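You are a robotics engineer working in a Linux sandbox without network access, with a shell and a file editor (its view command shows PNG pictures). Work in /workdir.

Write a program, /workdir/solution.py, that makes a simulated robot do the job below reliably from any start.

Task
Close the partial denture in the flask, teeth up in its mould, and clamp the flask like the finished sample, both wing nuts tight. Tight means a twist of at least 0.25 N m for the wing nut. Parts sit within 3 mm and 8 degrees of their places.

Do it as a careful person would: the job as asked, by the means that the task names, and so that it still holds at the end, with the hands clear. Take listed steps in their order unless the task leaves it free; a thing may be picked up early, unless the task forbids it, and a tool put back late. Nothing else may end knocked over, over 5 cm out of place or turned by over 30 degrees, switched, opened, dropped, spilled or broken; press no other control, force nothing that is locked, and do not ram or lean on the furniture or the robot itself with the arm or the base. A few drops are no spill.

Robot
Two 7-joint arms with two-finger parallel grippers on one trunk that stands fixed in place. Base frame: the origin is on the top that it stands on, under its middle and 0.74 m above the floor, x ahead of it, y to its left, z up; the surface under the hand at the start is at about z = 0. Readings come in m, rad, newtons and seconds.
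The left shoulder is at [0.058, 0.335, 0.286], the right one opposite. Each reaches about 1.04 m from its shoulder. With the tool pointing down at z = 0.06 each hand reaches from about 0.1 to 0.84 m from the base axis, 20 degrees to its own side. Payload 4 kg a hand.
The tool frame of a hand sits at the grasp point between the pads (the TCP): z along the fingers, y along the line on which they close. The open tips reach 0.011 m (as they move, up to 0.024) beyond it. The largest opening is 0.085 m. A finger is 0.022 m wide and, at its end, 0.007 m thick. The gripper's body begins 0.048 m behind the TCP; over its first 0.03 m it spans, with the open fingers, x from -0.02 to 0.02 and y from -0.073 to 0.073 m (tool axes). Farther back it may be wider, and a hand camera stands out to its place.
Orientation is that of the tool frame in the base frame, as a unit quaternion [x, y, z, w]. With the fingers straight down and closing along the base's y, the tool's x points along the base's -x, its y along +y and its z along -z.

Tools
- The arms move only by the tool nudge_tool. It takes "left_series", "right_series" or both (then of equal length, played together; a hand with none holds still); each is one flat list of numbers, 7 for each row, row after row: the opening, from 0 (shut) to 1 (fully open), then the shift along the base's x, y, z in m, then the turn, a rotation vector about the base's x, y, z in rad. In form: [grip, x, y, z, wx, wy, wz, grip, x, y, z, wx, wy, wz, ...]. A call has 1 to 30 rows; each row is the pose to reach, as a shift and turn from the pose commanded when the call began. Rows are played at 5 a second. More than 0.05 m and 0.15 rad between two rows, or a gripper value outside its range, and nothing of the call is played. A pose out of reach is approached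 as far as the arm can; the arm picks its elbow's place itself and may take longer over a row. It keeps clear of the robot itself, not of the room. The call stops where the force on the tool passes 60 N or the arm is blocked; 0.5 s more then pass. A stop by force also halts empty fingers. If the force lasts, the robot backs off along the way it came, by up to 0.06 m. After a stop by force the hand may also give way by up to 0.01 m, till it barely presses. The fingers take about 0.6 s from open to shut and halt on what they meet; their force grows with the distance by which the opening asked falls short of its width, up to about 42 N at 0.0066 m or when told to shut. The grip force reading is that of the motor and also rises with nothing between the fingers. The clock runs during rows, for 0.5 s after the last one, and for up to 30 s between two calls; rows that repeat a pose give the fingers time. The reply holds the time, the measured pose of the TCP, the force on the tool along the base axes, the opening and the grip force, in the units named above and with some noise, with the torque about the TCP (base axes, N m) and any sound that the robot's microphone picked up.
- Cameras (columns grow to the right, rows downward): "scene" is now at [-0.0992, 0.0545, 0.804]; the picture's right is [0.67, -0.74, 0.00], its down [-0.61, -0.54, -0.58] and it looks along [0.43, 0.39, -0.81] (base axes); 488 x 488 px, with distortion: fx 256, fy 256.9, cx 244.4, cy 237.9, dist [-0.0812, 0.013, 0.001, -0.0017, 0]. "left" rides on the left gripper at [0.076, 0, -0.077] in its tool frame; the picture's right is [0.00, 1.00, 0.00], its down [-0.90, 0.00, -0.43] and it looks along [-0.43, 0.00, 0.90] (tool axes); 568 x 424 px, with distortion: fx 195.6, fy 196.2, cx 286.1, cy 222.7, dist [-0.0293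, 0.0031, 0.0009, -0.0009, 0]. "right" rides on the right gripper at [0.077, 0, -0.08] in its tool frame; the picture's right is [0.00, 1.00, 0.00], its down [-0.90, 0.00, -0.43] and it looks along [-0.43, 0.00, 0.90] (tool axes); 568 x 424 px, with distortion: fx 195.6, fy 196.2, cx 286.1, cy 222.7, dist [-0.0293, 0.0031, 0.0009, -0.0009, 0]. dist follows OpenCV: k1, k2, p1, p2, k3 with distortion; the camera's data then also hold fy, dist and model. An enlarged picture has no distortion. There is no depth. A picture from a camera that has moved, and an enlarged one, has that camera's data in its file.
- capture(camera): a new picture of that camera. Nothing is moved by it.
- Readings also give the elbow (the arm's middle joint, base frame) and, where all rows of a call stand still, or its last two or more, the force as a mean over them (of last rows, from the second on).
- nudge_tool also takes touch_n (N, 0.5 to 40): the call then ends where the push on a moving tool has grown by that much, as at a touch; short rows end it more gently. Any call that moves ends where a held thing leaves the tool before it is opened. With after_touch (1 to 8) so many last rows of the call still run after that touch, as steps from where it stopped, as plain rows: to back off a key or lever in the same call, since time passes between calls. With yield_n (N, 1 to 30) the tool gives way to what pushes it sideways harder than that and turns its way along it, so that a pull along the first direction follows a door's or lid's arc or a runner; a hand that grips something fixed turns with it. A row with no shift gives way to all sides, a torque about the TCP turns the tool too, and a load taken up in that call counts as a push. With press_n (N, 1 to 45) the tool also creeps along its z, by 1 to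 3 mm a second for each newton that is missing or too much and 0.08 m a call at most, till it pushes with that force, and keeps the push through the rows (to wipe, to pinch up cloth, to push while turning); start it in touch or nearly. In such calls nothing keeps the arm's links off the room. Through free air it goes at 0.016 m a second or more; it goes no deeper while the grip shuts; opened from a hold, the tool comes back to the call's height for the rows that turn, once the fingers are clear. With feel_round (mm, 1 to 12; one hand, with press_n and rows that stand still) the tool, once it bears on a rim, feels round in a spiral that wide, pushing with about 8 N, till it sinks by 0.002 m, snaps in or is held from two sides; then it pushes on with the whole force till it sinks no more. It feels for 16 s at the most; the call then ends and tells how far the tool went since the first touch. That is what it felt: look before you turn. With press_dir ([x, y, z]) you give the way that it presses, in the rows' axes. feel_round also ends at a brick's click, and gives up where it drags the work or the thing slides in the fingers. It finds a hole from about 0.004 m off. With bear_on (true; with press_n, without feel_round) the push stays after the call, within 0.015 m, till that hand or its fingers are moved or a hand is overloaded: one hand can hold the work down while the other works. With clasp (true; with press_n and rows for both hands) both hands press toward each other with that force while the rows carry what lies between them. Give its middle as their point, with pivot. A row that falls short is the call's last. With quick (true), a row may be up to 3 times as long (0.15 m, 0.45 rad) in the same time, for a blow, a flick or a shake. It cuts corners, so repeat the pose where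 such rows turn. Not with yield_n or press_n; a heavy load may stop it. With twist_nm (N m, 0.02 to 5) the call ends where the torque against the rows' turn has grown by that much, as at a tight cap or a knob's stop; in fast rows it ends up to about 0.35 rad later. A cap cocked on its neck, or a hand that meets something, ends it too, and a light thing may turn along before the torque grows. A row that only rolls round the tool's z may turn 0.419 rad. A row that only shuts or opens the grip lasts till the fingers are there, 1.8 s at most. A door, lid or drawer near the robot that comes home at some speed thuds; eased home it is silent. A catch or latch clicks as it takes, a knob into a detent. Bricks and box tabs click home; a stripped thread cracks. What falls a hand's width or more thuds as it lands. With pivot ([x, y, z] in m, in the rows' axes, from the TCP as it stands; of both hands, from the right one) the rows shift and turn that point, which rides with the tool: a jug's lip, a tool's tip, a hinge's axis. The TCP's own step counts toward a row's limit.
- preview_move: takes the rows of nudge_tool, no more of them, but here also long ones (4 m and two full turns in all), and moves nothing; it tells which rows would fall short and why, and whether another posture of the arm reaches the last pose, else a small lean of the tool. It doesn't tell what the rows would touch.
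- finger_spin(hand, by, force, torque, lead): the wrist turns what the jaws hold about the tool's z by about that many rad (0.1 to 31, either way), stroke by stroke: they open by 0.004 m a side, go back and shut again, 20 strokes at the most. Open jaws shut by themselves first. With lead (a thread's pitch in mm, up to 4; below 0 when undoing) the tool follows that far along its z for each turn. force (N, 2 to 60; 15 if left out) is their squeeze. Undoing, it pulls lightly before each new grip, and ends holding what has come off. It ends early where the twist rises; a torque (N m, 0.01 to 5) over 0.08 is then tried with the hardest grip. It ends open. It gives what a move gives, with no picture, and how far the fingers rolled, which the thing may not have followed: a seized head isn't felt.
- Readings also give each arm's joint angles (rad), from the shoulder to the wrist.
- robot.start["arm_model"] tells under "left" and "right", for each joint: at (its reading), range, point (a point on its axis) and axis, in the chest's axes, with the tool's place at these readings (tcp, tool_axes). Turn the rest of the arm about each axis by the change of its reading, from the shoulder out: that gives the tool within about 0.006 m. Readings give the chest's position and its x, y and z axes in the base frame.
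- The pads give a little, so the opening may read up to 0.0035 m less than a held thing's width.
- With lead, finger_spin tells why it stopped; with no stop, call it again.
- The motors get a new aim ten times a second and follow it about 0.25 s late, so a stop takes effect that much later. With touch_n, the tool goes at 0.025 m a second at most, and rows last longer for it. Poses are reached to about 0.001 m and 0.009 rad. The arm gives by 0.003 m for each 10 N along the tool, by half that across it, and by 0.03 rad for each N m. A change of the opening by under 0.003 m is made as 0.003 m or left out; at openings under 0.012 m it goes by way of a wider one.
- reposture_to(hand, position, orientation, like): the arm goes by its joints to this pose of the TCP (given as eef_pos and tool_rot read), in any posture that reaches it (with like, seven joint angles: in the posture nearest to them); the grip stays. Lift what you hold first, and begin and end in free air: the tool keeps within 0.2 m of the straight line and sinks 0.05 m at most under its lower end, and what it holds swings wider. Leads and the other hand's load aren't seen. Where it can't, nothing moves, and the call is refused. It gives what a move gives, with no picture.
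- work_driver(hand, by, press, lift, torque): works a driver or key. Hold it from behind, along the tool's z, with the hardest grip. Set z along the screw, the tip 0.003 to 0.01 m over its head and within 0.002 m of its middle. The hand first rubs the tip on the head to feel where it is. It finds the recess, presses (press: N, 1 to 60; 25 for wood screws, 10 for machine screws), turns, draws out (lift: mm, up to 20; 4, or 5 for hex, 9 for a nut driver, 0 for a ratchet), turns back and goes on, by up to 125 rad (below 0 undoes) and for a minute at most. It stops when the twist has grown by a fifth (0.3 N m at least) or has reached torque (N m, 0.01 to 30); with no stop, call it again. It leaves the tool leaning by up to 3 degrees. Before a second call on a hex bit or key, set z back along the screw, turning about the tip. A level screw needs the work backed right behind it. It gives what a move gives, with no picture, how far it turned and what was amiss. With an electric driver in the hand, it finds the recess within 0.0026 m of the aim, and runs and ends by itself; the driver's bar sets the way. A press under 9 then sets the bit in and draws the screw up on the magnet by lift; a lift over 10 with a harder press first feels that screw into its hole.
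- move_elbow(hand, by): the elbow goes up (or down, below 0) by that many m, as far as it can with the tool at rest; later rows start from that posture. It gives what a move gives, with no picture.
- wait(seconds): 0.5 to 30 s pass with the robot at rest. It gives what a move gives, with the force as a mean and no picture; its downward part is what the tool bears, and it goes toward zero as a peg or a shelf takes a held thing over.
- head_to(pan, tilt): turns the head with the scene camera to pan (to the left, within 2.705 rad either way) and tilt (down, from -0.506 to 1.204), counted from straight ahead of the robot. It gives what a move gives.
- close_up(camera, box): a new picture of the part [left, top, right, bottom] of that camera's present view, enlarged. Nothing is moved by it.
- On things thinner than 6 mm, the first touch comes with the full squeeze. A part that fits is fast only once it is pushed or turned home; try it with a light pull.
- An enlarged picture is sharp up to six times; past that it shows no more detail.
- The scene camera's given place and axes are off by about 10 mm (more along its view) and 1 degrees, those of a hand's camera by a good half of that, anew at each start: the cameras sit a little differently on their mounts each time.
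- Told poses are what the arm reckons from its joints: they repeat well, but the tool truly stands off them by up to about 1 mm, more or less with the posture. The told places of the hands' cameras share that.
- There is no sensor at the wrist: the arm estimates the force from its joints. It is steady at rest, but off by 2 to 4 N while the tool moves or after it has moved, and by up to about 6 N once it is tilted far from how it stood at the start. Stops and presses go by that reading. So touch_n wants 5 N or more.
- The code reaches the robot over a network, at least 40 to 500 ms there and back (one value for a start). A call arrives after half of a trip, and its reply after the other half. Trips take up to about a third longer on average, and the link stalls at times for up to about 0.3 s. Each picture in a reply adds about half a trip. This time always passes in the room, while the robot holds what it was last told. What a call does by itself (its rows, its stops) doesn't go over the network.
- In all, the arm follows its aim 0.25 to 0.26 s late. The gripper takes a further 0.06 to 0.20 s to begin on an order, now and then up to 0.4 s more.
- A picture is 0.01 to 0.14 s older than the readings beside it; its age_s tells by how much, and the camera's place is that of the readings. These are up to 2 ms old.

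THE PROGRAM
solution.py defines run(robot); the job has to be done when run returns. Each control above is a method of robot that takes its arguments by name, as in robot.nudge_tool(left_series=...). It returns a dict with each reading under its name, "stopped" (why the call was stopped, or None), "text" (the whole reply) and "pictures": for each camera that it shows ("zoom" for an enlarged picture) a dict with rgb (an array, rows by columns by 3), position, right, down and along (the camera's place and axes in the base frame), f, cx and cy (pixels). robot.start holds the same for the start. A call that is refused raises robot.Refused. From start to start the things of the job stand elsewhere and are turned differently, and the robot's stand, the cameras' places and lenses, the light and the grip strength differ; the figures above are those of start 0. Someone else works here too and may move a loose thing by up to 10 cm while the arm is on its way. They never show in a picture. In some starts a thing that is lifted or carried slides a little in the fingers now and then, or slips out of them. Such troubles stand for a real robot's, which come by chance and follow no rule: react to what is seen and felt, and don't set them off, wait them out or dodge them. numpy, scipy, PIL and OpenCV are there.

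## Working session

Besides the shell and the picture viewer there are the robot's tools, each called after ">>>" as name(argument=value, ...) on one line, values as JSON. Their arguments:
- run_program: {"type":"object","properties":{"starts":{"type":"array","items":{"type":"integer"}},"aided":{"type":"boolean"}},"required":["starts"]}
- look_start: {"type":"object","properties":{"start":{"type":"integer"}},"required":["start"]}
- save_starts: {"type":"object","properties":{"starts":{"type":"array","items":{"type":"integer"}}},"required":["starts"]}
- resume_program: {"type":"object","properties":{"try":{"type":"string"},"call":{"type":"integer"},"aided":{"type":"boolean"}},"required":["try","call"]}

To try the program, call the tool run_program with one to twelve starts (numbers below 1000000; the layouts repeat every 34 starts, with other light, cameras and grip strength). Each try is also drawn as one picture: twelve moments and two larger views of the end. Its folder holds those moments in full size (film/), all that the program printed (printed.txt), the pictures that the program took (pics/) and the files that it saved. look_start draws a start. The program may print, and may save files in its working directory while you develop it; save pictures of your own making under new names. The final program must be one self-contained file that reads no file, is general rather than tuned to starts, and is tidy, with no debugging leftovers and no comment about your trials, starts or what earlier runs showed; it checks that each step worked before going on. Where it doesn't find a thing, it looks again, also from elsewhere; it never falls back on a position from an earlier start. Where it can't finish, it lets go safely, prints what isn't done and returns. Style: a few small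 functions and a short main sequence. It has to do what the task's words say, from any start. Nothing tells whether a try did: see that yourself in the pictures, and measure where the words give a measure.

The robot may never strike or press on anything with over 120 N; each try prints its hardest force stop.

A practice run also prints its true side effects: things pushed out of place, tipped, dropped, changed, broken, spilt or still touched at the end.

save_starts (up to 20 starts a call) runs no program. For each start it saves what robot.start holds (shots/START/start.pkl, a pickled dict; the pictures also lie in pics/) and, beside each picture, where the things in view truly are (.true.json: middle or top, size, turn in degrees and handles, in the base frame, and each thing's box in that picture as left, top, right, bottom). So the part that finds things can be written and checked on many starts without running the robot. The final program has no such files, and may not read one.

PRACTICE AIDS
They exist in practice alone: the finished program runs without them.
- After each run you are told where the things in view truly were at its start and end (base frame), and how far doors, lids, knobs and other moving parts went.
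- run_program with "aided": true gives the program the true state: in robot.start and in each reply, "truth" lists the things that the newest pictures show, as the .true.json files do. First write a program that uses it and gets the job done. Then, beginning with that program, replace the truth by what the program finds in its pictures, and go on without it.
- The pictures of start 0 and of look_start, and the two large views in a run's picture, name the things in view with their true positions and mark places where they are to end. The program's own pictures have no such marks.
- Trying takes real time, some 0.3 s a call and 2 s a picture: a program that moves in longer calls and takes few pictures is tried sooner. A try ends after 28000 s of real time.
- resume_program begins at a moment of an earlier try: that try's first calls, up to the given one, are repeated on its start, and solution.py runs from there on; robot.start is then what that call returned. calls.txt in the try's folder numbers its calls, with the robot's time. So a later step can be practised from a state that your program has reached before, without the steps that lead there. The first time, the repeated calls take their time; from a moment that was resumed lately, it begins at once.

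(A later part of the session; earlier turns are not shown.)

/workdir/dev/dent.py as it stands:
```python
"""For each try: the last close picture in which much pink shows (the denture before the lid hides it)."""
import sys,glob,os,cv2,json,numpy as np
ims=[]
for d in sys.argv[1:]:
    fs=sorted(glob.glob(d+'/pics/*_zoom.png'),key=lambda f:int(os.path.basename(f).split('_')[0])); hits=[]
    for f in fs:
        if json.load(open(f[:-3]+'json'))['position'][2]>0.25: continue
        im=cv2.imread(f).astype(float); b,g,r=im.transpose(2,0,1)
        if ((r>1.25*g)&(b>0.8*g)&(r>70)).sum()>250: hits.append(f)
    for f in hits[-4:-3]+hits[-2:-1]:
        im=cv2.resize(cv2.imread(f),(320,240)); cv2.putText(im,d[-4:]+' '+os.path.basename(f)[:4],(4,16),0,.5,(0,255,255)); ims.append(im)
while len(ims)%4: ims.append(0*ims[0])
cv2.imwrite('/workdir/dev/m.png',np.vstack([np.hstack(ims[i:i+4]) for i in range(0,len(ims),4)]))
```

View /workdir/dev/m.png

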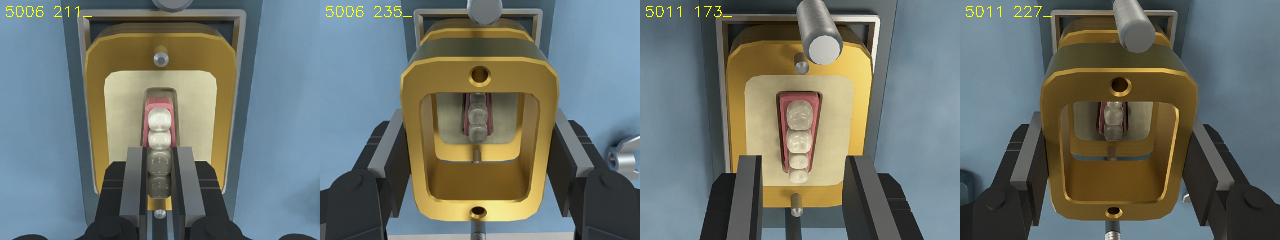

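>>> run_program(starts=[5012,5013,5014,5015,5016,5017,5018,5019,5020,5021,5022])

```text
start 5012: the program ran to its end; ended at 1106 s after 742 calls; force stops 0; side effects: none; picture: runs/075_start5012/film.png
truly, at the start (base frame, m): flask clamp middle [0.433, 0.522, 0.047], turned -119.0 degrees; lower flask half middle [0.477, 0.279, 0.016], turned 92.0 degrees; partial denture middle [0.577, 0.644, 0.008], turned -73.0 degrees; flask ring middle [0.561, 0.736, 0.012], turned -102.0 degrees; flask lid middle [0.187, 0.312, 0.008], turned 151.0 degrees; pressure bar middle [0.282, 0.324, 0.005], turned 104.0 degrees; wing nut middle [0.297, 0.65, 0.009], turned 141.0 degrees; wing nut middle [0.539, 0.498, 0.009], turned -71.0 degrees; folded yellow t-shirt middle [0.402, -0.155, 0.031], turned 91.0 degrees; folded yellow t-shirt middle [0.399, -0.159, 0.01], turned 89.0 degrees; finished sample middle [0.154, 0.47, 0.049], turned 105.0 degrees
truly, at the end (base frame, m): flask clamp middle [0.429, 0.524, 0.047], turned -121.0 degrees; lower flask half middle [0.429, 0.523, 0.028], turned -121.0 degrees; partial denture middle [0.429, 0.522, 0.037], turned -121.0 degrees; flask ring middle [0.428, 0.523, 0.046], turned -121.0 degrees; flask lid middle [0.428, 0.523, 0.059], turned 59.0 degrees; pressure bar middle [0.429, 0.524, 0.072], turned 59.0 degrees; wing nut middle [0.399, 0.474, 0.087], turned -84.0 degrees; wing nut middle [0.459, 0.573, 0.087], turned -68.0 degrees; finished sample middle [0.154, 0.47, 0.049], turned 105.0 degrees; sample sign middle [0.039, 0.47, 0.081], turned 90.0 degrees; gauze box middle [0.004, 0.69, 0.03], turned 81.0 degrees
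Trouble: the flask lid slipped out of the fingers
Trouble: the pressure bar slipped out of the fingers
The denture is closed in the flask, and both wing nuts are tight.

start 5013: the program ran to its end; ended at 850 s after 584 calls; force stops 0; side effects: none; picture: runs/075_start5013/film.png
truly, at the start (base frame, m): flask clamp middle [0.264, 0.528, 0.047], turned 121.0 degrees; lower flask half middle [0.387, 0.331, 0.016], turned -55.0 degrees; partial denture middle [0.432, 0.646, 0.008], turned 148.0 degrees; flask ring middle [0.384, 0.722, 0.012], turned -87.0 degrees; flask lid middle [0.239, 0.346, 0.008], turned -165.0 degrees; pressure bar middle [0.149, 0.444, 0.005], turned 84.0 degrees; wing nut middle [0.256, 0.727, 0.009], turned -146.0 degrees; wing nut middle [0.176, 0.746, 0.009], turned 131.0 degrees; folded yellow t-shirt middle [0.252, -0.105, 0.031], turned 91.0 degrees; folded yellow t-shirt middle [0.249, -0.109, 0.01], turned 89.0 degrees; finished sample middle [0.004, 0.52, 0.049], turned 105.0 degrees; sample sign middle [-0.111, 0.52, 0.081], turned 90.0 degrees; gauze box middle [-0.146, 0.74, 0.03], turned 81.0 degrees
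truly, at the end (base frame, m): flask clamp middle [0.263, 0.527, 0.047], turned 120.0 degrees; lower flask half middle [0.262, 0.527, 0.028], turned 120.0 degrees; partial denture middle [0.262, 0.527, 0.037], turned 120.0 degrees; flask ring middle [0.262, 0.527, 0.046], turned -60.0 degrees; flask lid middle [0.262, 0.528, 0.059], turned -60.0 degrees; pressure bar middle [0.263, 0.528, 0.072], turned 120.0 degrees; wing nut middle [0.292, 0.477, 0.087], turned -20.0 degrees; wing nut middle [0.234, 0.578, 0.087], turned -23.0 degrees; finished sample middle [0.004, 0.52, 0.049], turned 105.0 degrees
Trouble: the lower flask half is not where it was
The denture is closed in the flask, and both wing nuts are tight.

start 5014: the program ran to its end; ended at 982 s after 592 calls; force stops 0; side effects: none; picture: runs/075_start5014/film.png
truly, at the start (base frame, m): flask clamp middle [0.463, 0.277, 0.047], turned -65.0 degrees; lower flask half middle [0.486, 0.424, 0.016], turned 179.0 degrees; partial denture middle [0.397, 0.743, 0.008], turned 9.0 degrees; flask ring middle [0.378, 0.647, 0.012], turned -63.0 degrees; flask lid middle [0.347, 0.43, 0.008], turned -91.0 degrees; pressure bar middle [0.244, 0.454, 0.005], turned 113.0 degrees; wing nut middle [0.482, 0.665, 0.009], turned -60.0 degrees; wing nut middle [0.27, 0.67, 0.009], turned 151.0 degrees; folded yellow t-shirt middle [0.352, -0.105, 0.031], turned 91.0 degrees; folded yellow t-shirt middle [0.349, -0.109, 0.01], turned 89.0 degrees; finished sample middle [0.104, 0.52, 0.049], turned 105.0 degrees; sample sign middle [-0.011, 0.52, 0.081], turned 90.0 degrees; gauze box middle [-0.046, 0.74, 0.03], turned 81.0 degrees
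truly, at the end (base frame, m): flask clamp middle [0.462, 0.279, 0.047], turned -69.0 degrees; lower flask half middle [0.462, 0.279, 0.028], turned 111.0 degrees; partial denture middle [0.462, 0.279, 0.037], turned 111.0 degrees; flask ring middle [0.462, 0.278, 0.046], turned 111.0 degrees; flask lid middle [0.462, 0.278, 0.059], turned 110.0 degrees; pressure bar middle [0.462, 0.279, 0.072], turned -69.0 degrees; wing nut middle [0.482, 0.225, 0.087], turned 143.0 degrees; wing nut middle [0.441, 0.333, 0.087], turned -45.0 degrees; finished sample middle [0.104, 0.52, 0.049], turned 105.0 degrees; sample sign middle [-0.011, 0.52, 0.081], turned 90.0 degrees
truly, parts that move: teal box right back ear turns from 90 (shut) to 0 (open) degrees: 0 at the start, 0 to 0 on the way, 0 at the end
The denture is closed in the flask, and both wing nuts are tight.

start 5015: the program ran to its end; ended at 1240 s after 805 calls; force stops 0; side effects: none; picture: runs/075_start5015/film.png
truly, at the start (base frame, m): flask clamp middle [0.334, -0.379, 0.047], turned 60.0 degrees; lower flask half middle [0.007, -0.193, 0.016], turned 57.0 degrees; partial denture middle [0.254, -0.19, 0.008], turned -156.0 degrees; flask ring middle [0.433, -0.48, 0.012], turned 90.0 degrees; flask lid middle [0.309, -0.036, 0.008], turned 133.0 degrees; pressure bar middle [0.196, -0.258, 0.005], turned -59.0 degrees; wing nut middle [0.207, -0.517, 0.009], turned -109.0 degrees; wing nut middle [0.203, -0.418, 0.009], turned 100.0 degrees; sample sign middle [0.517, -0.077, 0.081], turned -45.0 degrees; finished sample middle [0.436, -0.158, 0.049], turned -30.0 degrees; pumice tub middle [0.315, 0.16, 0.05], turned -25.0 degrees
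truly, at the end (base frame, m): flask clamp middle [0.333, -0.378, 0.047], turned 61.0 degrees; lower flask half middle [0.333, -0.379, 0.028], turned -120.0 degrees; partial denture middle [0.333, -0.379, 0.037], turned -121.0 degrees; flask ring middle [0.333, -0.379, 0.046], turned -120.0 degrees; flask lid middle [0.333, -0.379, 0.059], turned -119.0 degrees; pressure bar middle [0.333, -0.378, 0.072], turned -119.0 degrees; wing nut middle [0.304, -0.429, 0.087], turned 107.0 degrees; wing nut middle [0.361, -0.327, 0.087], turned 95.0 degrees; mask box middle [0.262, 0.488, 0.04], turned 139.0 degrees
truly, parts that move: teal box inner wall turns from 90 (shut) to 0 (open) degrees: -0 at the start, -0 to -0 on the way, -0 at the end; teal box wall top turns from 90 (shut) to 0 (open) degrees: -0 at the start, -0 to -0 on the way, -0 at the end
Trouble: the lower flask half is not where it was
Trouble: the denture slipped out of the fingers
Trouble: the flask lid slipped out of the fingers
Trouble: the flask lid slipped out of the fingers
The denture is closed in the flask, and both wing nuts are tight.

start 5016: the program ran to its end; ended at 752 s after 566 calls; force stops 0; side effects: none; picture: runs/075_start5016/film.png
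truly, at the start (base frame, m): flask clamp middle [0.267, 0.514, 0.047], turned 6.0 degrees; lower flask half middle [0.415, 0.602, 0.016], turned 180.0 degrees; partial denture middle [0.19, 0.678, 0.008], turned -22.0 degrees; flask ring middle [0.471, 0.466, 0.012], turned 99.0 degrees; flask lid middle [0.451, 0.251, 0.008], turned 141.0 degrees; pressure bar middle [0.331, 0.354, 0.005], turned 80.0 degrees; wing nut middle [0.132, 0.668, 0.009], turned -147.0 degrees; wing nut middle [0.356, 0.742, 0.009], turned 50.0 degrees; folded yellow t-shirt middle [0.352, -0.105, 0.031], turned 91.0 degrees; gauze box middle [-0.046, 0.74, 0.03], turned 81.0 degrees; folded yellow t-shirt middle [0.349, -0.109, 0.01], turned 89.0 degrees; finished sample middle [0.104, 0.52, 0.049], turned 105.0 degrees; sample sign middle [-0.011, 0.52, 0.081], turned 90.0 degrees
truly, at the end (base frame, m): flask clamp middle [0.267, 0.591, 0.047], turned 56.0 degrees; lower flask half middle [0.267, 0.591, 0.028], turned -123.0 degrees; partial denture middle [0.268, 0.591, 0.037], turned -123.0 degrees; flask ring middle [0.268, 0.591, 0.046], turned 57.0 degrees; flask lid middle [0.268, 0.59, 0.059], turned -123.0 degrees; pressure bar middle [0.267, 0.591, 0.072], turned 57.0 degrees; wing nut middle [0.234, 0.543, 0.087], turned -80.0 degrees; wing nut middle [0.299, 0.639, 0.087], turned -75.0 degrees; finished sample middle [0.104, 0.52, 0.049], turned 105.0 degrees; sample sign middle [-0.011, 0.52, 0.081], turned 90.0 degrees
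truly, parts that move: teal box right back ear turns from 90 (shut) to 0 (open) degrees: 0 at the start, 0 to 0 on the way, 0 at the end
The denture is closed in the flask, and both wing nuts are tight.

start 5017: the program ran to its end; ended at 1063 s after 700 calls; force stops 0; side effects: none; picture: runs/075_start5017/film.png
truly, at the start (base frame, m): flask clamp middle [0.377, 0.49, 0.047], turned 103.0 degrees; lower flask half middle [0.477, 0.192, 0.016], turned -91.0 degrees; partial denture middle [0.278, 0.578, 0.008], turned 74.0 degrees; flask ring middle [0.371, 0.307, 0.012], turned 105.0 degrees; flask lid middle [0.499, 0.404, 0.008], turned 77.0 degrees; pressure bar middle [0.271, 0.375, 0.005], turned 91.0 degrees; wing nut middle [0.306, 0.637, 0.009], turned 73.0 degrees; wing nut middle [0.263, 0.702, 0.009], turned -106.0 degrees; folded yellow t-shirt middle [0.352, -0.105, 0.031], turned 91.0 degrees; folded yellow t-shirt middle [0.349, -0.109, 0.01], turned 89.0 degrees; finished sample middle [0.104, 0.52, 0.049], turned 105.0 degrees
truly, at the end (base frame, m): flask clamp middle [0.374, 0.49, 0.047], turned 103.0 degrees; lower flask half middle [0.374, 0.49, 0.028], turned 103.0 degrees; partial denture middle [0.374, 0.491, 0.037], turned 103.0 degrees; flask ring middle [0.375, 0.49, 0.046], turned -77.0 degrees; flask lid middle [0.374, 0.49, 0.059], turned 102.0 degrees; pressure bar middle [0.374, 0.49, 0.072], turned 103.0 degrees; wing nut middle [0.361, 0.546, 0.087], turned 146.0 degrees; wing nut middle [0.387, 0.433, 0.087], turned 153.0 degrees; finished sample middle [0.104, 0.52, 0.049], turned 105.0 degrees; sample sign middle [-0.011, 0.52, 0.081], turned 90.0 degrees; gauze box middle [-0.046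, 0.74, 0.03], turned 81.0 degrees
truly, parts that move: teal box right back ear turns from 90 (shut) to 0 (open) degrees: 0 at the start, 0 to 0 on the way, 0 at the end
Trouble: the flask lid slipped out of the fingers
Trouble: the flask lid slipped out of the fingers
Trouble: the wing nut slipped out of the fingers
The denture is closed in the flask, and both wing nuts are tight.

start 5018: the program ran to its end; ended at 1072 s after 672 calls; force stops 0; side effects: none; picture: runs/075_start5018/film.png
truly, at the start (base frame, m): flask clamp middle [0.031, -0.16, 0.047], turned 114.0 degrees; lower flask half middle [0.036, 0.206, 0.016], turned 69.0 degrees; partial denture middle [0.114, 0.072, 0.008], turned -88.0 degrees; flask ring middle [0.183, -0.153, 0.012], turned -69.0 degrees; flask lid middle [0.176, -0.012, 0.008], turned 177.0 degrees; pressure bar middle [0.278, 0.046, 0.005], turned -113.0 degrees; wing nut middle [0.22, -0.308, 0.009], turned 41.0 degrees; wing nut middle [-0.043, -0.37, 0.009], turned -94.0 degrees; sample sign middle [0.511, -0.12, 0.081], turned -90.0 degrees; finished sample middle [0.396, -0.12, 0.049], turned -75.0 degrees; gauze box middle [0.546, -0.34, 0.03], turned -99.0 degrees; pumice tub middle [0.536, 0.19, 0.05], turned -70.0 degrees
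truly, at the end (base frame, m): flask clamp middle [0.332, 0.223, 0.047], turned 80.0 degrees; lower flask half middle [0.332, 0.224, 0.028], turned -100.0 degrees; partial denture middle [0.331, 0.224, 0.037], turned -100.0 degrees; flask ring middle [0.332, 0.224, 0.046], turned -100.0 degrees; flask lid middle [0.332, 0.225, 0.059], turned 80.0 degrees; pressure bar middle [0.332, 0.224, 0.072], turned -101.0 degrees; wing nut middle [0.343, 0.28, 0.087], turned 125.0 degrees; wing nut middle [0.322, 0.166, 0.087], turned 125.0 degrees; folded yellow t-shirt middle [0.148, 0.505, 0.031], turned -89.0 degrees; folded yellow t-shirt middle [0.151, 0.509, 0.01], turned -91.0 degrees
Trouble: the fingers did not close on the pressure bar
The denture is closed in the flask, and both wing nuts are tight.

start 5019: the program ran to its end; ended at 809 s after 581 calls; force stops 0; side effects: none; picture: runs/075_start5019/film.png
truly, at the start (base frame, m): flask clamp middle [0.441, 0.506, 0.047], turned -81.0 degrees; lower flask half middle [0.357, 0.325, 0.016], turned 51.0 degrees; partial denture middle [0.479, 0.34, 0.008], turned -129.0 degrees; flask ring middle [0.384, 0.679, 0.012], turned 61.0 degrees; flask lid middle [0.246, 0.532, 0.008], turned -57.0 degrees; pressure bar middle [0.219, 0.332, 0.005], turned 75.0 degrees; wing nut middle [0.498, 0.678, 0.009], turned -127.0 degrees; wing nut middle [0.197, 0.659, 0.009], turned 105.0 degrees; folded yellow t-shirt middle [0.352, -0.105, 0.031], turned 91.0 degrees; folded yellow t-shirt middle [0.349, -0.109, 0.01], turned 89.0 degrees; finished sample middle [0.104, 0.52, 0.049], turned 105.0 degrees
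truly, at the end (base frame, m): flask clamp middle [0.44, 0.506, 0.047], turned -81.0 degrees; lower flask half middle [0.44, 0.506, 0.028], turned 99.0 degrees; partial denture middle [0.44, 0.507, 0.037], turned 99.0 degrees; flask ring middle [0.44, 0.506, 0.046], turned 99.0 degrees; flask lid middle [0.441, 0.506, 0.059], turned -81.0 degrees; pressure bar middle [0.44, 0.507, 0.072], turned 99.0 degrees; wing nut middle [0.431, 0.564, 0.087], turned 146.0 degrees; wing nut middle [0.449, 0.449, 0.087], turned -41.0 degrees; finished sample middle [0.104, 0.52, 0.049], turned 105.0 degrees; sample sign middle [-0.011, 0.52, 0.081], turned 90.0 degrees
truly, parts that move: teal box right back ear turns from 90 (shut) to 0 (open) degrees: 0 at the start, 0 to 0 on the way, 0 at the end
The denture is closed in the flask, and both wing nuts are tight.

start 5020: the program ran to its end; ended at 920 s after 642 calls; force stops 0; side effects: none; picture: runs/075_start5020/film.png
truly, at the start (base frame, m): flask clamp middle [0.398, 0.558, 0.047], turned -1.0 degrees; lower flask half middle [0.247, 0.505, 0.016], turned -44.0 degrees; partial denture middle [0.503, 0.324, 0.008], turned 154.0 degrees; flask ring middle [0.34, 0.791, 0.012], turned -85.0 degrees; flask lid middle [0.378, 0.357, 0.008], turned -54.0 degrees; pressure bar middle [0.244, 0.341, 0.005], turned 61.0 degrees; wing nut middle [0.514, 0.497, 0.009], turned 93.0 degrees; wing nut middle [0.256, 0.689, 0.009], turned -69.0 degrees; folded yellow t-shirt middle [0.352, -0.105, 0.031], turned 91.0 degrees; folded yellow t-shirt middle [0.349, -0.109, 0.01], turned 89.0 degrees
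truly, at the end (base frame, m): flask clamp middle [0.398, 0.56, 0.047], turned -2.0 degrees; lower flask half middle [0.397, 0.561, 0.028], turned -2.0 degrees; partial denture middle [0.396, 0.562, 0.037], turned -2.0 degrees; flask ring middle [0.397, 0.561, 0.046], turned 178.0 degrees; flask lid middle [0.397, 0.562, 0.059], turned -2.0 degrees; pressure bar middle [0.398, 0.561, 0.072], turned -1.0 degrees; wing nut middle [0.455, 0.559, 0.087], turned -151.0 degrees; wing nut middle [0.34, 0.562, 0.087], turned 27.0 degrees; finished sample middle [0.104, 0.52, 0.049], turned 105.0 degrees; sample sign middle [-0.011, 0.52, 0.081], turned 90.0 degrees
truly, parts that move: teal box right back ear turns from 90 (shut) to 0 (open) degrees: 0 at the start, 0 to 0 on the way, 0 at the end
Trouble: the flask ring slipped out of the fingers
The denture is closed in the flask, and both wing nuts are tight.

start 5021: the program ran to its end; ended at 1186 s after 745 calls; force stops 0; side effects: none; picture: runs/075_start5021/film.png
truly, at the start (base frame, m): flask clamp middle [0.12, -0.156, 0.047], turned 66.0 degrees; lower flask half middle [0.119, 0.077, 0.016], turned -174.0 degrees; partial denture middle [-0.005, -0.269, 0.008], turned -54.0 degrees; flask ring middle [0.205, -0.345, 0.012], turned 177.0 degrees; flask lid middle [0.078, 0.207, 0.008], turned -99.0 degrees; pressure bar middle [0.228, 0.013, 0.005], turned -113.0 degrees; wing nut middle [0.23, -0.26, 0.009], turned 160.0 degrees; wing nut middle [0.009, -0.211, 0.009], turned -40.0 degrees; sample sign middle [0.511, -0.12, 0.081], turned -90.0 degrees; finished sample middle [0.396, -0.12, 0.049], turned -75.0 degrees; gauze box middle [0.546, -0.34, 0.03], turned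 -99.0 degrees; pumice tub middle [0.536, 0.19, 0.05], turned -70.0 degrees
truly, at the end (base frame, m): flask clamp middle [0.322, 0.124, 0.047], turned -61.0 degrees; lower flask half middle [0.322, 0.123, 0.028], turned 120.0 degrees; flask ring middle [0.322, 0.123, 0.046], turned 120.0 degrees; flask lid middle [0.321, 0.124, 0.059], turned 120.0 degrees; pressure bar middle [0.322, 0.124, 0.072], turned -61.0 degrees; wing nut middle [0.35, 0.073, 0.087], turned -18.0 degrees; wing nut middle [0.294, 0.174, 0.087], turned -31.0 degrees; folded yellow t-shirt middle [0.148, 0.505, 0.031], turned -89.0 degrees; folded yellow t-shirt middle [0.151, 0.509, 0.01], turned -91.0 degrees
Trouble: the left hand was held up on its way
Trouble: the lower flask half slipped out of the fingers
Trouble: the flask lid slipped out of the fingers
Trouble: the left arm found no way to where it was needed
The denture is closed in the flask, and both wing nuts are tight.

start 5022: the program ran to its end; ended at 972 s after 563 calls; force stops 0; side effects: none; picture: runs/075_start5022/film.png
truly, at the start (base frame, m): flask clamp middle [0.455, 0.496, 0.047], turned 175.0 degrees; lower flask half middle [0.501, 0.355, 0.016], turned 90.0 degrees; partial denture middle [0.245, 0.595, 0.008], turned -137.0 degrees; flask ring middle [0.342, 0.691, 0.012], turned -105.0 degrees; flask lid middle [0.394, 0.378, 0.008], turned 154.0 degrees; pressure bar middle [0.256, 0.436, 0.005], turned 77.0 degrees; wing nut middle [0.343, 0.599, 0.009], turned 127.0 degrees; wing nut middle [0.21, 0.65, 0.009], turned -24.0 degrees; folded yellow t-shirt middle [0.352, -0.105, 0.031], turned 91.0 degrees; folded yellow t-shirt middle [0.349, -0.109, 0.01], turned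 89.0 degrees; finished sample middle [0.104, 0.52, 0.049], turned 105.0 degrees
truly, at the end (base frame, m): flask clamp middle [0.454, 0.499, 0.047], turned 174.0 degrees; lower flask half middle [0.453, 0.499, 0.028], turned -6.0 degrees; partial denture middle [0.453, 0.499, 0.037], turned -6.0 degrees; flask ring middle [0.453, 0.499, 0.046], turned 174.0 degrees; flask lid middle [0.453, 0.499, 0.059], turned 174.0 degrees; pressure bar middle [0.454, 0.499, 0.072], turned -5.0 degrees; wing nut middle [0.512, 0.493, 0.087], turned 42.0 degrees; wing nut middle [0.396, 0.504, 0.087], turned 42.0 degrees; finished sample middle [0.104, 0.52, 0.049], turned 105.0 degrees; sample sign middle [-0.011, 0.52, 0.081], turned 90.0 degrees
truly, parts that move: teal box right back ear turns from 90 (shut) to 0 (open) degrees: 0 at the start, 0 to 0 on the way, 0 at the end
Trouble: the wing nut slipped out of the fingers
The denture is closed in the flask, and both wing nuts are tight.
```

>>> run_program(starts=[5023,5024,5025,5026,5027,5028,5029,5030,5031,5032,5033])

```text
start 5023: the program ran to its end; ended at 922 s after 597 calls; force stops 0; side effects: none; picture: runs/076_start5023/film.png
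truly, at the start (base frame, m): flask clamp middle [0.285, 0.562, 0.047], turned -7.0 degrees; lower flask half middle [0.233, 0.329, 0.016], turned -1.0 degrees; partial denture middle [0.162, 0.561, 0.008], turned -46.0 degrees; flask ring middle [0.084, 0.665, 0.012], turned 155.0 degrees; flask lid middle [0.235, 0.434, 0.008], turned 10.0 degrees; pressure bar middle [0.146, 0.357, 0.005], turned 86.0 degrees; wing nut middle [0.36, 0.683, 0.009], turned 126.0 degrees; wing nut middle [0.112, 0.554, 0.009], turned 100.0 degrees; folded yellow t-shirt middle [0.202, -0.055, 0.031], turned 91.0 degrees; folded yellow t-shirt middle [0.199, -0.059, 0.01], turned 89.0 degrees
truly, at the end (base frame, m): flask clamp middle [0.284, 0.562, 0.047], turned -7.0 degrees; lower flask half middle [0.284, 0.562, 0.028], turned -6.0 degrees; partial denture middle [0.284, 0.562, 0.037], turned -7.0 degrees; flask ring middle [0.284, 0.563, 0.046], turned -6.0 degrees; flask lid middle [0.284, 0.563, 0.059], turned -6.0 degrees; pressure bar middle [0.284, 0.562, 0.072], turned -6.0 degrees; wing nut middle [0.342, 0.555, 0.087], turned -124.0 degrees; wing nut middle [0.227, 0.568, 0.087], turned 70.0 degrees; finished sample middle [-0.046, 0.57, 0.049], turned 105.0 degrees
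Trouble: the left hand was held up on its way
The denture is closed in the flask, and both wing nuts are tight.

start 5024: the program ran to its end; ended at 831 s after 602 calls; force stops 0; side effects: none; picture: runs/076_start5024/film.png
truly, at the start (base frame, m): flask clamp middle [0.358, 0.47, 0.047], turned 95.0 degrees; lower flask half middle [0.479, 0.351, 0.016], turned 35.0 degrees; partial denture middle [0.272, 0.561, 0.008], turned -153.0 degrees; flask ring middle [0.473, 0.667, 0.012], turned 161.0 degrees; flask lid middle [0.167, 0.314, 0.008], turned 4.0 degrees; pressure bar middle [0.362, 0.281, 0.005], turned 127.0 degrees; wing nut middle [0.4, 0.596, 0.009], turned 21.0 degrees; wing nut middle [0.272, 0.692, 0.009], turned 164.0 degrees; folded yellow t-shirt middle [0.352, -0.105, 0.031], turned 91.0 degrees; folded yellow t-shirt middle [0.349, -0.109, 0.01], turned 89.0 degrees; finished sample middle [0.104, 0.52, 0.049], turned 105.0 degrees
truly, at the end (base frame, m): flask clamp middle [0.357, 0.471, 0.047], turned 97.0 degrees; lower flask half middle [0.357, 0.47, 0.028], turned 97.0 degrees; partial denture middle [0.357, 0.47, 0.037], turned 97.0 degrees; flask ring middle [0.358, 0.47, 0.046], turned -83.0 degrees; flask lid middle [0.358, 0.47, 0.059], turned 97.0 degrees; pressure bar middle [0.357, 0.471, 0.072], turned -83.0 degrees; wing nut middle [0.35, 0.528, 0.087], turned 145.0 degrees; wing nut middle [0.363, 0.413, 0.087], turned -39.0 degrees; finished sample middle [0.104, 0.52, 0.049], turned 105.0 degrees; sample sign middle [-0.011, 0.52, 0.081], turned 90.0 degrees
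Trouble: the denture does not sit right
The denture is closed in the flask, and both wing nuts are tight.

start 5025: the program ran to its end; ended at 915 s after 639 calls; force stops 0; side effects: none; picture: runs/076_start5025/film.png
truly, at the start (base frame, m): flask clamp middle [0.159, -0.102, 0.047], turned -84.0 degrees; lower flask half middle [0.012, 0.12, 0.016], turned -127.0 degrees; partial denture middle [0.039, -0.074, 0.008], turned 96.0 degrees; flask ring middle [0.04, -0.217, 0.012], turned -19.0 degrees; flask lid middle [0.152, 0.04, 0.008], turned -146.0 degrees; pressure bar middle [0.272, 0.021, 0.005], turned -102.0 degrees; wing nut middle [0.271, -0.231, 0.009], turned 42.0 degrees; wing nut middle [0.241, -0.328, 0.009], turned 54.0 degrees; sample sign middle [0.511, -0.12, 0.081], turned -90.0 degrees; finished sample middle [0.396, -0.12, 0.049], turned -75.0 degrees; pumice tub middle [0.536, 0.19, 0.05], turned -70.0 degrees; gauze box middle [0.546, -0.34, 0.03], turned -99.0 degrees
truly, at the end (base frame, m): flask clamp middle [0.339, 0.219, 0.047], turned -98.0 degrees; lower flask half middle [0.34, 0.219, 0.028], turned -98.0 degrees; flask ring middle [0.34, 0.219, 0.046], turned 82.0 degrees; flask lid middle [0.341, 0.219, 0.059], turned 82.0 degrees; pressure bar middle [0.339, 0.22, 0.072], turned -98.0 degrees; wing nut middle [0.331, 0.162, 0.087], turned -66.0 degrees; wing nut middle [0.348, 0.276, 0.087], turned -52.0 degrees; folded yellow t-shirt middle [0.148, 0.505, 0.031], turned -89.0 degrees; folded yellow t-shirt middle [0.151, 0.509, 0.01], turned -91.0 degrees
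The denture is closed in the flask, and both wing nuts are tight.

start 5026: the program ran to its end; ended at 1408 s after 772 calls; force stops 0; side effects: none; picture: runs/076_start5026/film.png
truly, at the start (base frame, m): flask clamp middle [0.441, 0.294, 0.047], turned -78.0 degrees; lower flask half middle [0.241, 0.571, 0.016], turned -24.0 degrees; partial denture middle [0.476, 0.791, 0.008], turned 143.0 degrees; flask ring middle [0.467, 0.604, 0.012], turned 93.0 degrees; flask lid middle [0.386, 0.455, 0.008], turned -69.0 degrees; pressure bar middle [0.293, 0.302, 0.005], turned 132.0 degrees; wing nut middle [0.494, 0.449, 0.009], turned 75.0 degrees; wing nut middle [0.378, 0.735, 0.009], turned 83.0 degrees; folded yellow t-shirt middle [0.352, -0.105, 0.031], turned 91.0 degrees; folded yellow t-shirt middle [0.349, -0.109, 0.01], turned 89.0 degrees; finished sample middle [0.104, 0.52, 0.049], turned 105.0 degrees
truly, at the end (base frame, m): flask clamp middle [0.438, 0.297, 0.047], turned -76.0 degrees; lower flask half middle [0.438, 0.297, 0.028], turned -76.0 degrees; partial denture middle [0.438, 0.297, 0.037], turned -75.0 degrees; flask ring middle [0.438, 0.297, 0.046], turned -76.0 degrees; flask lid middle [0.438, 0.297, 0.059], turned 104.0 degrees; pressure bar middle [0.438, 0.297, 0.072], turned 104.0 degrees; wing nut middle [0.424, 0.353, 0.087], turned 152.0 degrees; wing nut middle [0.452, 0.24, 0.087], turned -27.0 degrees; finished sample middle [0.104, 0.52, 0.049], turned 105.0 degrees; sample sign middle [-0.011, 0.52, 0.081], turned 90.0 degrees
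truly, parts that move: teal box right back ear turns from 90 (shut) to 0 (open) degrees: 0 at the start, 0 to 0 on the way, 0 at the end
Trouble: the denture slipped out of the fingers
Trouble: the denture is not where it was
Trouble: the denture is not where it was
Trouble: the wing nut slipped out of the fingers
The denture is closed in the flask, and both wing nuts are tight.

start 5027: the program ran to its end; ended at 946 s after 568 calls; force stops 0; side effects: none; picture: runs/076_start5027/film.png
truly, at the start (base frame, m): flask clamp middle [0.443, 0.579, 0.047], turned 11.0 degrees; lower flask half middle [0.419, 0.255, 0.016], turned -79.0 degrees; partial denture middle [0.483, 0.353, 0.008], turned 140.0 degrees; flask ring middle [0.297, 0.588, 0.012], turned 10.0 degrees; flask lid middle [0.363, 0.429, 0.008], turned -70.0 degrees; pressure bar middle [0.289, 0.322, 0.005], turned 94.0 degrees; wing nut middle [0.257, 0.758, 0.009], turned 48.0 degrees; wing nut middle [0.208, 0.478, 0.009], turned 175.0 degrees; folded yellow t-shirt middle [0.352, -0.105, 0.031], turned 91.0 degrees; folded yellow t-shirt middle [0.349, -0.109, 0.01], turned 89.0 degrees
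truly, at the end (base frame, m): flask clamp middle [0.44, 0.584, 0.047], turned 7.0 degrees; lower flask half middle [0.439, 0.584, 0.028], turned 7.0 degrees; partial denture middle [0.44, 0.583, 0.037], turned 7.0 degrees; flask ring middle [0.44, 0.584, 0.046], turned 7.0 degrees; flask lid middle [0.44, 0.584, 0.059], turned 7.0 degrees; pressure bar middle [0.44, 0.584, 0.072], turned 8.0 degrees; wing nut middle [0.383, 0.577, 0.087], turned 43.0 degrees; wing nut middle [0.498, 0.591, 0.087], turned 49.0 degrees; finished sample middle [0.104, 0.52, 0.049], turned 105.0 degrees; sample sign middle [-0.011, 0.52, 0.081], turned 90.0 degrees
Trouble: the fingers did not close on the denture
The denture is closed in the flask, and both wing nuts are tight.

start 5028: the program ran to its end; ended at 990 s after 655 calls; force stops 0; side effects: none; picture: runs/076_start5028/film.png
truly, at the start (base frame, m): flask clamp middle [0.157, -0.154, 0.047], turned 7.0 degrees; lower flask half middle [0.054, 0.114, 0.016], turned -40.0 degrees; partial denture middle [0.283, -0.286, 0.008], turned -132.0 degrees; flask ring middle [-0.014, -0.151, 0.012], turned 90.0 degrees; flask lid middle [0.156, 0.0, 0.008], turned -110.0 degrees; pressure bar middle [0.294, 0.053, 0.005], turned -113.0 degrees; wing nut middle [0.277, -0.176, 0.009], turned 42.0 degrees; wing nut middle [0.139, -0.345, 0.009], turned -110.0 degrees; sample sign middle [0.511, -0.12, 0.081], turned -90.0 degrees; finished sample middle [0.396, -0.12, 0.049], turned -75.0 degrees; gauze box middle [0.546, -0.34, 0.03], turned -99.0 degrees; pumice tub middle [0.536, 0.19, 0.05], turned -70.0 degrees
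truly, at the end (base frame, m): flask clamp middle [0.493, 0.401, 0.047], turned 176.0 degrees; lower flask half middle [0.492, 0.401, 0.028], turned -4.0 degrees; partial denture middle [0.492, 0.4, 0.037], turned -4.0 degrees; flask ring middle [0.492, 0.4, 0.046], turned 176.0 degrees; flask lid middle [0.492, 0.4, 0.059], turned -4.0 degrees; pressure bar middle [0.493, 0.401, 0.072], turned -4.0 degrees; wing nut middle [0.435, 0.405, 0.087], turned 31.0 degrees; wing nut middle [0.55, 0.397, 0.087], turned -154.0 degrees; folded yellow t-shirt middle [0.148, 0.505, 0.031], turned -89.0 degrees; folded yellow t-shirt middle [0.151, 0.509, 0.01], turned -91.0 degrees
Trouble: the denture does not sit right
The denture is closed in the flask, and both wing nuts are tight.

start 5029: the program ran to its end; ended at 1782 s after 859 calls; force stops 1, the hardest at 75 N; side effects: none; picture: runs/076_start5029/film.png
truly, at the start (base frame, m): flask clamp middle [0.259, 0.503, 0.047], turned 94.0 degrees; lower flask half middle [0.378, 0.482, 0.016], turned 145.0 degrees; partial denture middle [0.2, 0.618, 0.008], turned -133.0 degrees; flask ring middle [0.126, 0.768, 0.012], turned 73.0 degrees; flask lid middle [0.335, 0.298, 0.008], turned -11.0 degrees; pressure bar middle [0.138, 0.403, 0.005], turned 95.0 degrees; wing nut middle [0.308, 0.703, 0.009], turned -89.0 degrees; wing nut middle [0.337, 0.627, 0.009], turned -108.0 degrees; folded yellow t-shirt middle [0.252, -0.105, 0.031], turned 91.0 degrees; finished sample middle [0.004, 0.52, 0.049], turned 105.0 degrees; folded yellow t-shirt middle [0.249, -0.109, 0.01], turned 89.0 degrees; sample sign middle [-0.111, 0.52, 0.081], turned 90.0 degrees; gauze box middle [-0.146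, 0.74, 0.03], turned 81.0 degrees
truly, at the end (base frame, m): flask clamp middle [0.166, 0.743, 0.047], turned 27.0 degrees; lower flask half middle [0.166, 0.743, 0.028], turned -153.0 degrees; partial denture middle [0.167, 0.743, 0.037], turned -154.0 degrees; flask ring middle [0.166, 0.744, 0.046], turned 26.0 degrees; flask lid middle [0.166, 0.744, 0.059], turned 26.0 degrees; pressure bar middle [0.166, 0.743, 0.072], turned 27.0 degrees; wing nut middle [0.218, 0.769, 0.087], turned 73.0 degrees; wing nut middle [0.115, 0.717, 0.087], turned 58.0 degrees; finished sample middle [0.004, 0.52, 0.049], turned 105.0 degrees
Trouble: the flask lid slipped out of the fingers
Trouble: the pressure bar slipped out of the fingers
Trouble: the clamp is not where it was
Trouble: the wing nut is not where it was
The denture is closed in the flask, and both wing nuts are tight.

start 5030: the program ran to its end; ended at 1113 s after 678 calls; force stops 0; side effects: none; picture: runs/076_start5030/film.png
truly, at the start (base frame, m): flask clamp middle [0.121, 0.639, 0.047], turned -132.0 degrees; lower flask half middle [0.329, 0.363, 0.016], turned -72.0 degrees; partial denture middle [0.366, 0.579, 0.008], turned 163.0 degrees; flask ring middle [0.33, 0.493, 0.012], turned 112.0 degrees; flask lid middle [0.009, 0.212, 0.008], turned 34.0 degrees; pressure bar middle [0.209, 0.366, 0.005], turned 90.0 degrees; wing nut middle [0.322, 0.706, 0.009], turned -146.0 degrees; wing nut middle [0.128, 0.445, 0.009], turned -166.0 degrees; folded yellow t-shirt middle [0.202, -0.155, 0.031], turned 91.0 degrees; folded yellow t-shirt middle [0.199, -0.159, 0.01], turned 89.0 degrees
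truly, at the end (base frame, m): flask clamp middle [0.119, 0.641, 0.047], turned -132.0 degrees; lower flask half middle [0.119, 0.64, 0.028], turned 49.0 degrees; partial denture middle [0.119, 0.64, 0.037], turned 49.0 degrees; flask ring middle [0.119, 0.64, 0.046], turned 49.0 degrees; flask lid middle [0.119, 0.64, 0.059], turned 49.0 degrees; pressure bar middle [0.119, 0.642, 0.072], turned 48.0 degrees; wing nut middle [0.081, 0.598, 0.087], turned 95.0 degrees; wing nut middle [0.158, 0.684, 0.087], turned 86.0 degrees
Trouble: the fingers did not close on the denture
Trouble: the flask lid slipped out of the fingers
The denture is closed in the flask, and both wing nuts are tight.

start 5031: the program ran to its end; ended at 1012 s after 617 calls; force stops 0; side effects: none; picture: runs/076_start5031/film.png
truly, at the start (base frame, m): flask clamp middle [0.484, 0.32, 0.047], turned 112.0 degrees; lower flask half middle [0.498, 0.496, 0.016], turned -163.0 degrees; partial denture middle [0.311, 0.638, 0.008], turned 11.0 degrees; flask ring middle [0.361, 0.524, 0.012], turned 3.0 degrees; flask lid middle [0.348, 0.339, 0.008], turned -80.0 degrees; pressure bar middle [0.236, 0.45, 0.005], turned 123.0 degrees; wing nut middle [0.404, 0.443, 0.009], turned 156.0 degrees; wing nut middle [0.222, 0.624, 0.009], turned -74.0 degrees; folded yellow t-shirt middle [0.352, -0.105, 0.031], turned 91.0 degrees; folded yellow t-shirt middle [0.349, -0.109, 0.01], turned 89.0 degrees; finished sample middle [0.104, 0.52, 0.049], turned 105.0 degrees
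truly, at the end (base frame, m): flask clamp middle [0.484, 0.32, 0.047], turned 112.0 degrees; lower flask half middle [0.483, 0.32, 0.028], turned 112.0 degrees; partial denture middle [0.484, 0.321, 0.037], turned 112.0 degrees; flask ring middle [0.483, 0.321, 0.046], turned -68.0 degrees; flask lid middle [0.484, 0.32, 0.059], turned -68.0 degrees; pressure bar middle [0.484, 0.32, 0.072], turned -69.0 degrees; wing nut middle [0.505, 0.266, 0.087], turned 147.0 degrees; wing nut middle [0.462, 0.374, 0.087], turned -24.0 degrees; finished sample middle [0.104, 0.52, 0.049], turned 105.0 degrees; sample sign middle [-0.011, 0.52, 0.081], turned 90.0 degrees
truly, parts that move: teal box right back ear turns from 90 (shut) to 0 (open) degrees: 0 at the start, 0 to 0 on the way, 0 at the end
Trouble: the wing nut slipped out of the fingers
The denture is closed in the flask, and both wing nuts are tight.

start 5032: the program ran to its end; ended at 898 s after 625 calls; force stops 0; side effects: none; picture: runs/076_start5032/film.png
truly, at the start (base frame, m): flask clamp middle [0.429, 0.599, 0.047], turned 1.0 degrees; lower flask half middle [0.467, 0.446, 0.016], turned 173.0 degrees; partial denture middle [0.223, 0.511, 0.008], turned -144.0 degrees; flask ring middle [0.246, 0.714, 0.012], turned -63.0 degrees; flask lid middle [0.338, 0.425, 0.008], turned 58.0 degrees; pressure bar middle [0.211, 0.355, 0.005], turned 92.0 degrees; wing nut middle [0.254, 0.597, 0.009], turned 69.0 degrees; wing nut middle [0.353, 0.73, 0.009], turned 139.0 degrees; folded yellow t-shirt middle [0.352, -0.105, 0.031], turned 91.0 degrees; folded yellow t-shirt middle [0.349, -0.109, 0.01], turned 89.0 degrees; finished sample middle [0.104, 0.52, 0.049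], turned 105.0 degrees
truly, at the end (base frame, m): flask clamp middle [0.429, 0.601, 0.047], turned 0.0 degrees; lower flask half middle [0.428, 0.601, 0.028], turned 180.0 degrees; partial denture middle [0.429, 0.602, 0.037], turned 180.0 degrees; flask ring middle [0.429, 0.601, 0.046], turned 180.0 degrees; flask lid middle [0.429, 0.601, 0.059], turned 180.0 degrees; pressure bar middle [0.429, 0.601, 0.072], turned 0.0 degrees; wing nut middle [0.487, 0.601, 0.087], turned 53.0 degrees; wing nut middle [0.371, 0.601, 0.087], turned -131.0 degrees; finished sample middle [0.104, 0.52, 0.049], turned 105.0 degrees; sample sign middle [-0.011, 0.52, 0.081], turned 90.0 degrees
truly, parts that move: teal box right back ear turns from 90 (shut) to 0 (open) degrees: 0 at the start, 0 to 0 on the way, 0 at the end
Trouble: the flask lid slipped out of the fingers
The denture is closed in the flask, and both wing nuts are tight.

start 5033: the program ran to its end; ended at 996 s after 648 calls; force stops 0; side effects: none; picture: runs/076_start5033/film.png
truly, at the start (base frame, m): flask clamp middle [0.52, 0.403, 0.047], turned -89.0 degrees; lower flask half middle [0.456, 0.187, 0.016], turned -72.0 degrees; partial denture middle [0.413, 0.732, 0.008], turned 143.0 degrees; flask ring middle [0.329, 0.524, 0.012], turned -170.0 degrees; flask lid middle [0.185, 0.286, 0.008], turned -74.0 degrees; pressure bar middle [0.295, 0.35, 0.005], turned 117.0 degrees; wing nut middle [0.397, 0.364, 0.009], turned 63.0 degrees; wing nut middle [0.449, 0.65, 0.009], turned 21.0 degrees; folded yellow t-shirt middle [0.402, -0.155, 0.031], turned 91.0 degrees; folded yellow t-shirt middle [0.399, -0.159, 0.01], turned 89.0 degrees; gauze box middle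 [0.004, 0.69, 0.03], turned 81.0 degrees; sample sign middle [0.039, 0.47, 0.081], turned 90.0 degrees; finished sample middle [0.154, 0.47, 0.049], turned 105.0 degrees
truly, at the end (base frame, m): flask clamp middle [0.519, 0.403, 0.047], turned -90.0 degrees; lower flask half middle [0.519, 0.403, 0.028], turned 90.0 degrees; partial denture middle [0.519, 0.402, 0.037], turned 90.0 degrees; flask ring middle [0.519, 0.402, 0.046], turned -90.0 degrees; flask lid middle [0.519, 0.402, 0.059], turned -90.0 degrees; pressure bar middle [0.52, 0.403, 0.072], turned 90.0 degrees; wing nut middle [0.519, 0.461, 0.087], turned -59.0 degrees; wing nut middle [0.52, 0.345, 0.087], turned 134.0 degrees; finished sample middle [0.154, 0.47, 0.049], turned 105.0 degrees; sample sign middle [0.039, 0.47, 0.081], turned 90.0 degrees; gauze box middle [0.004, 0.69, 0.03], turned 81.0 degrees
Trouble: the pressure bar slipped out of the fingers
Trouble: the wing nut slipped out of the fingers
The denture is closed in the flask, and both wing nuts are tight.
```

```bash
cd /workdir; cmp solution.py final_v4.py.txt && cmp solution.py runs/076_start5033/solution.py && echo "solution is the tried file"; python dev/dent.py runs/074_start5006 runs/074_start5011 runs/075_start5021 runs/076_start5025; echo "slips: $(cat runs/07[456]_start50*/printed.txt | grep -c slipped) in $(grep -l slipped runs/07[456]_start50*/printed.txt | wc -l) tries"; cat runs/07[456]_start50*/printed.txt | grep Trouble | grep -v slipped | sort | uniq -c; grep -n -i "stop\|force" runs/076_start5029/calls.txt | head; ls runs/076_start5029/film
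```

```text
solution is the tried file
slips: 34 in 17 tries
      1 Trouble: the clamp is not where it was
      2 Trouble: the denture does not sit right
      2 Trouble: the denture is not where it was
      2 Trouble: the fingers did not close on the denture
      1 Trouble: the fingers did not close on the flask lid
      1 Trouble: the fingers did not close on the pressure bar
      1 Trouble: the left arm found no way to where it was needed
      2 Trouble: the left hand was held up on its way
      2 Trouble: the lower flask half is not where it was
      1 Trouble: the wing nut is not where it was
00_0s.png
01_39s.png
02_100s.png
03_178s.png
04_249s.png
05_409s.png
06_598s.png
07_942s.png
08_1103s.png
09_1291s.png
10_1589s.png
11_1782s.png
```

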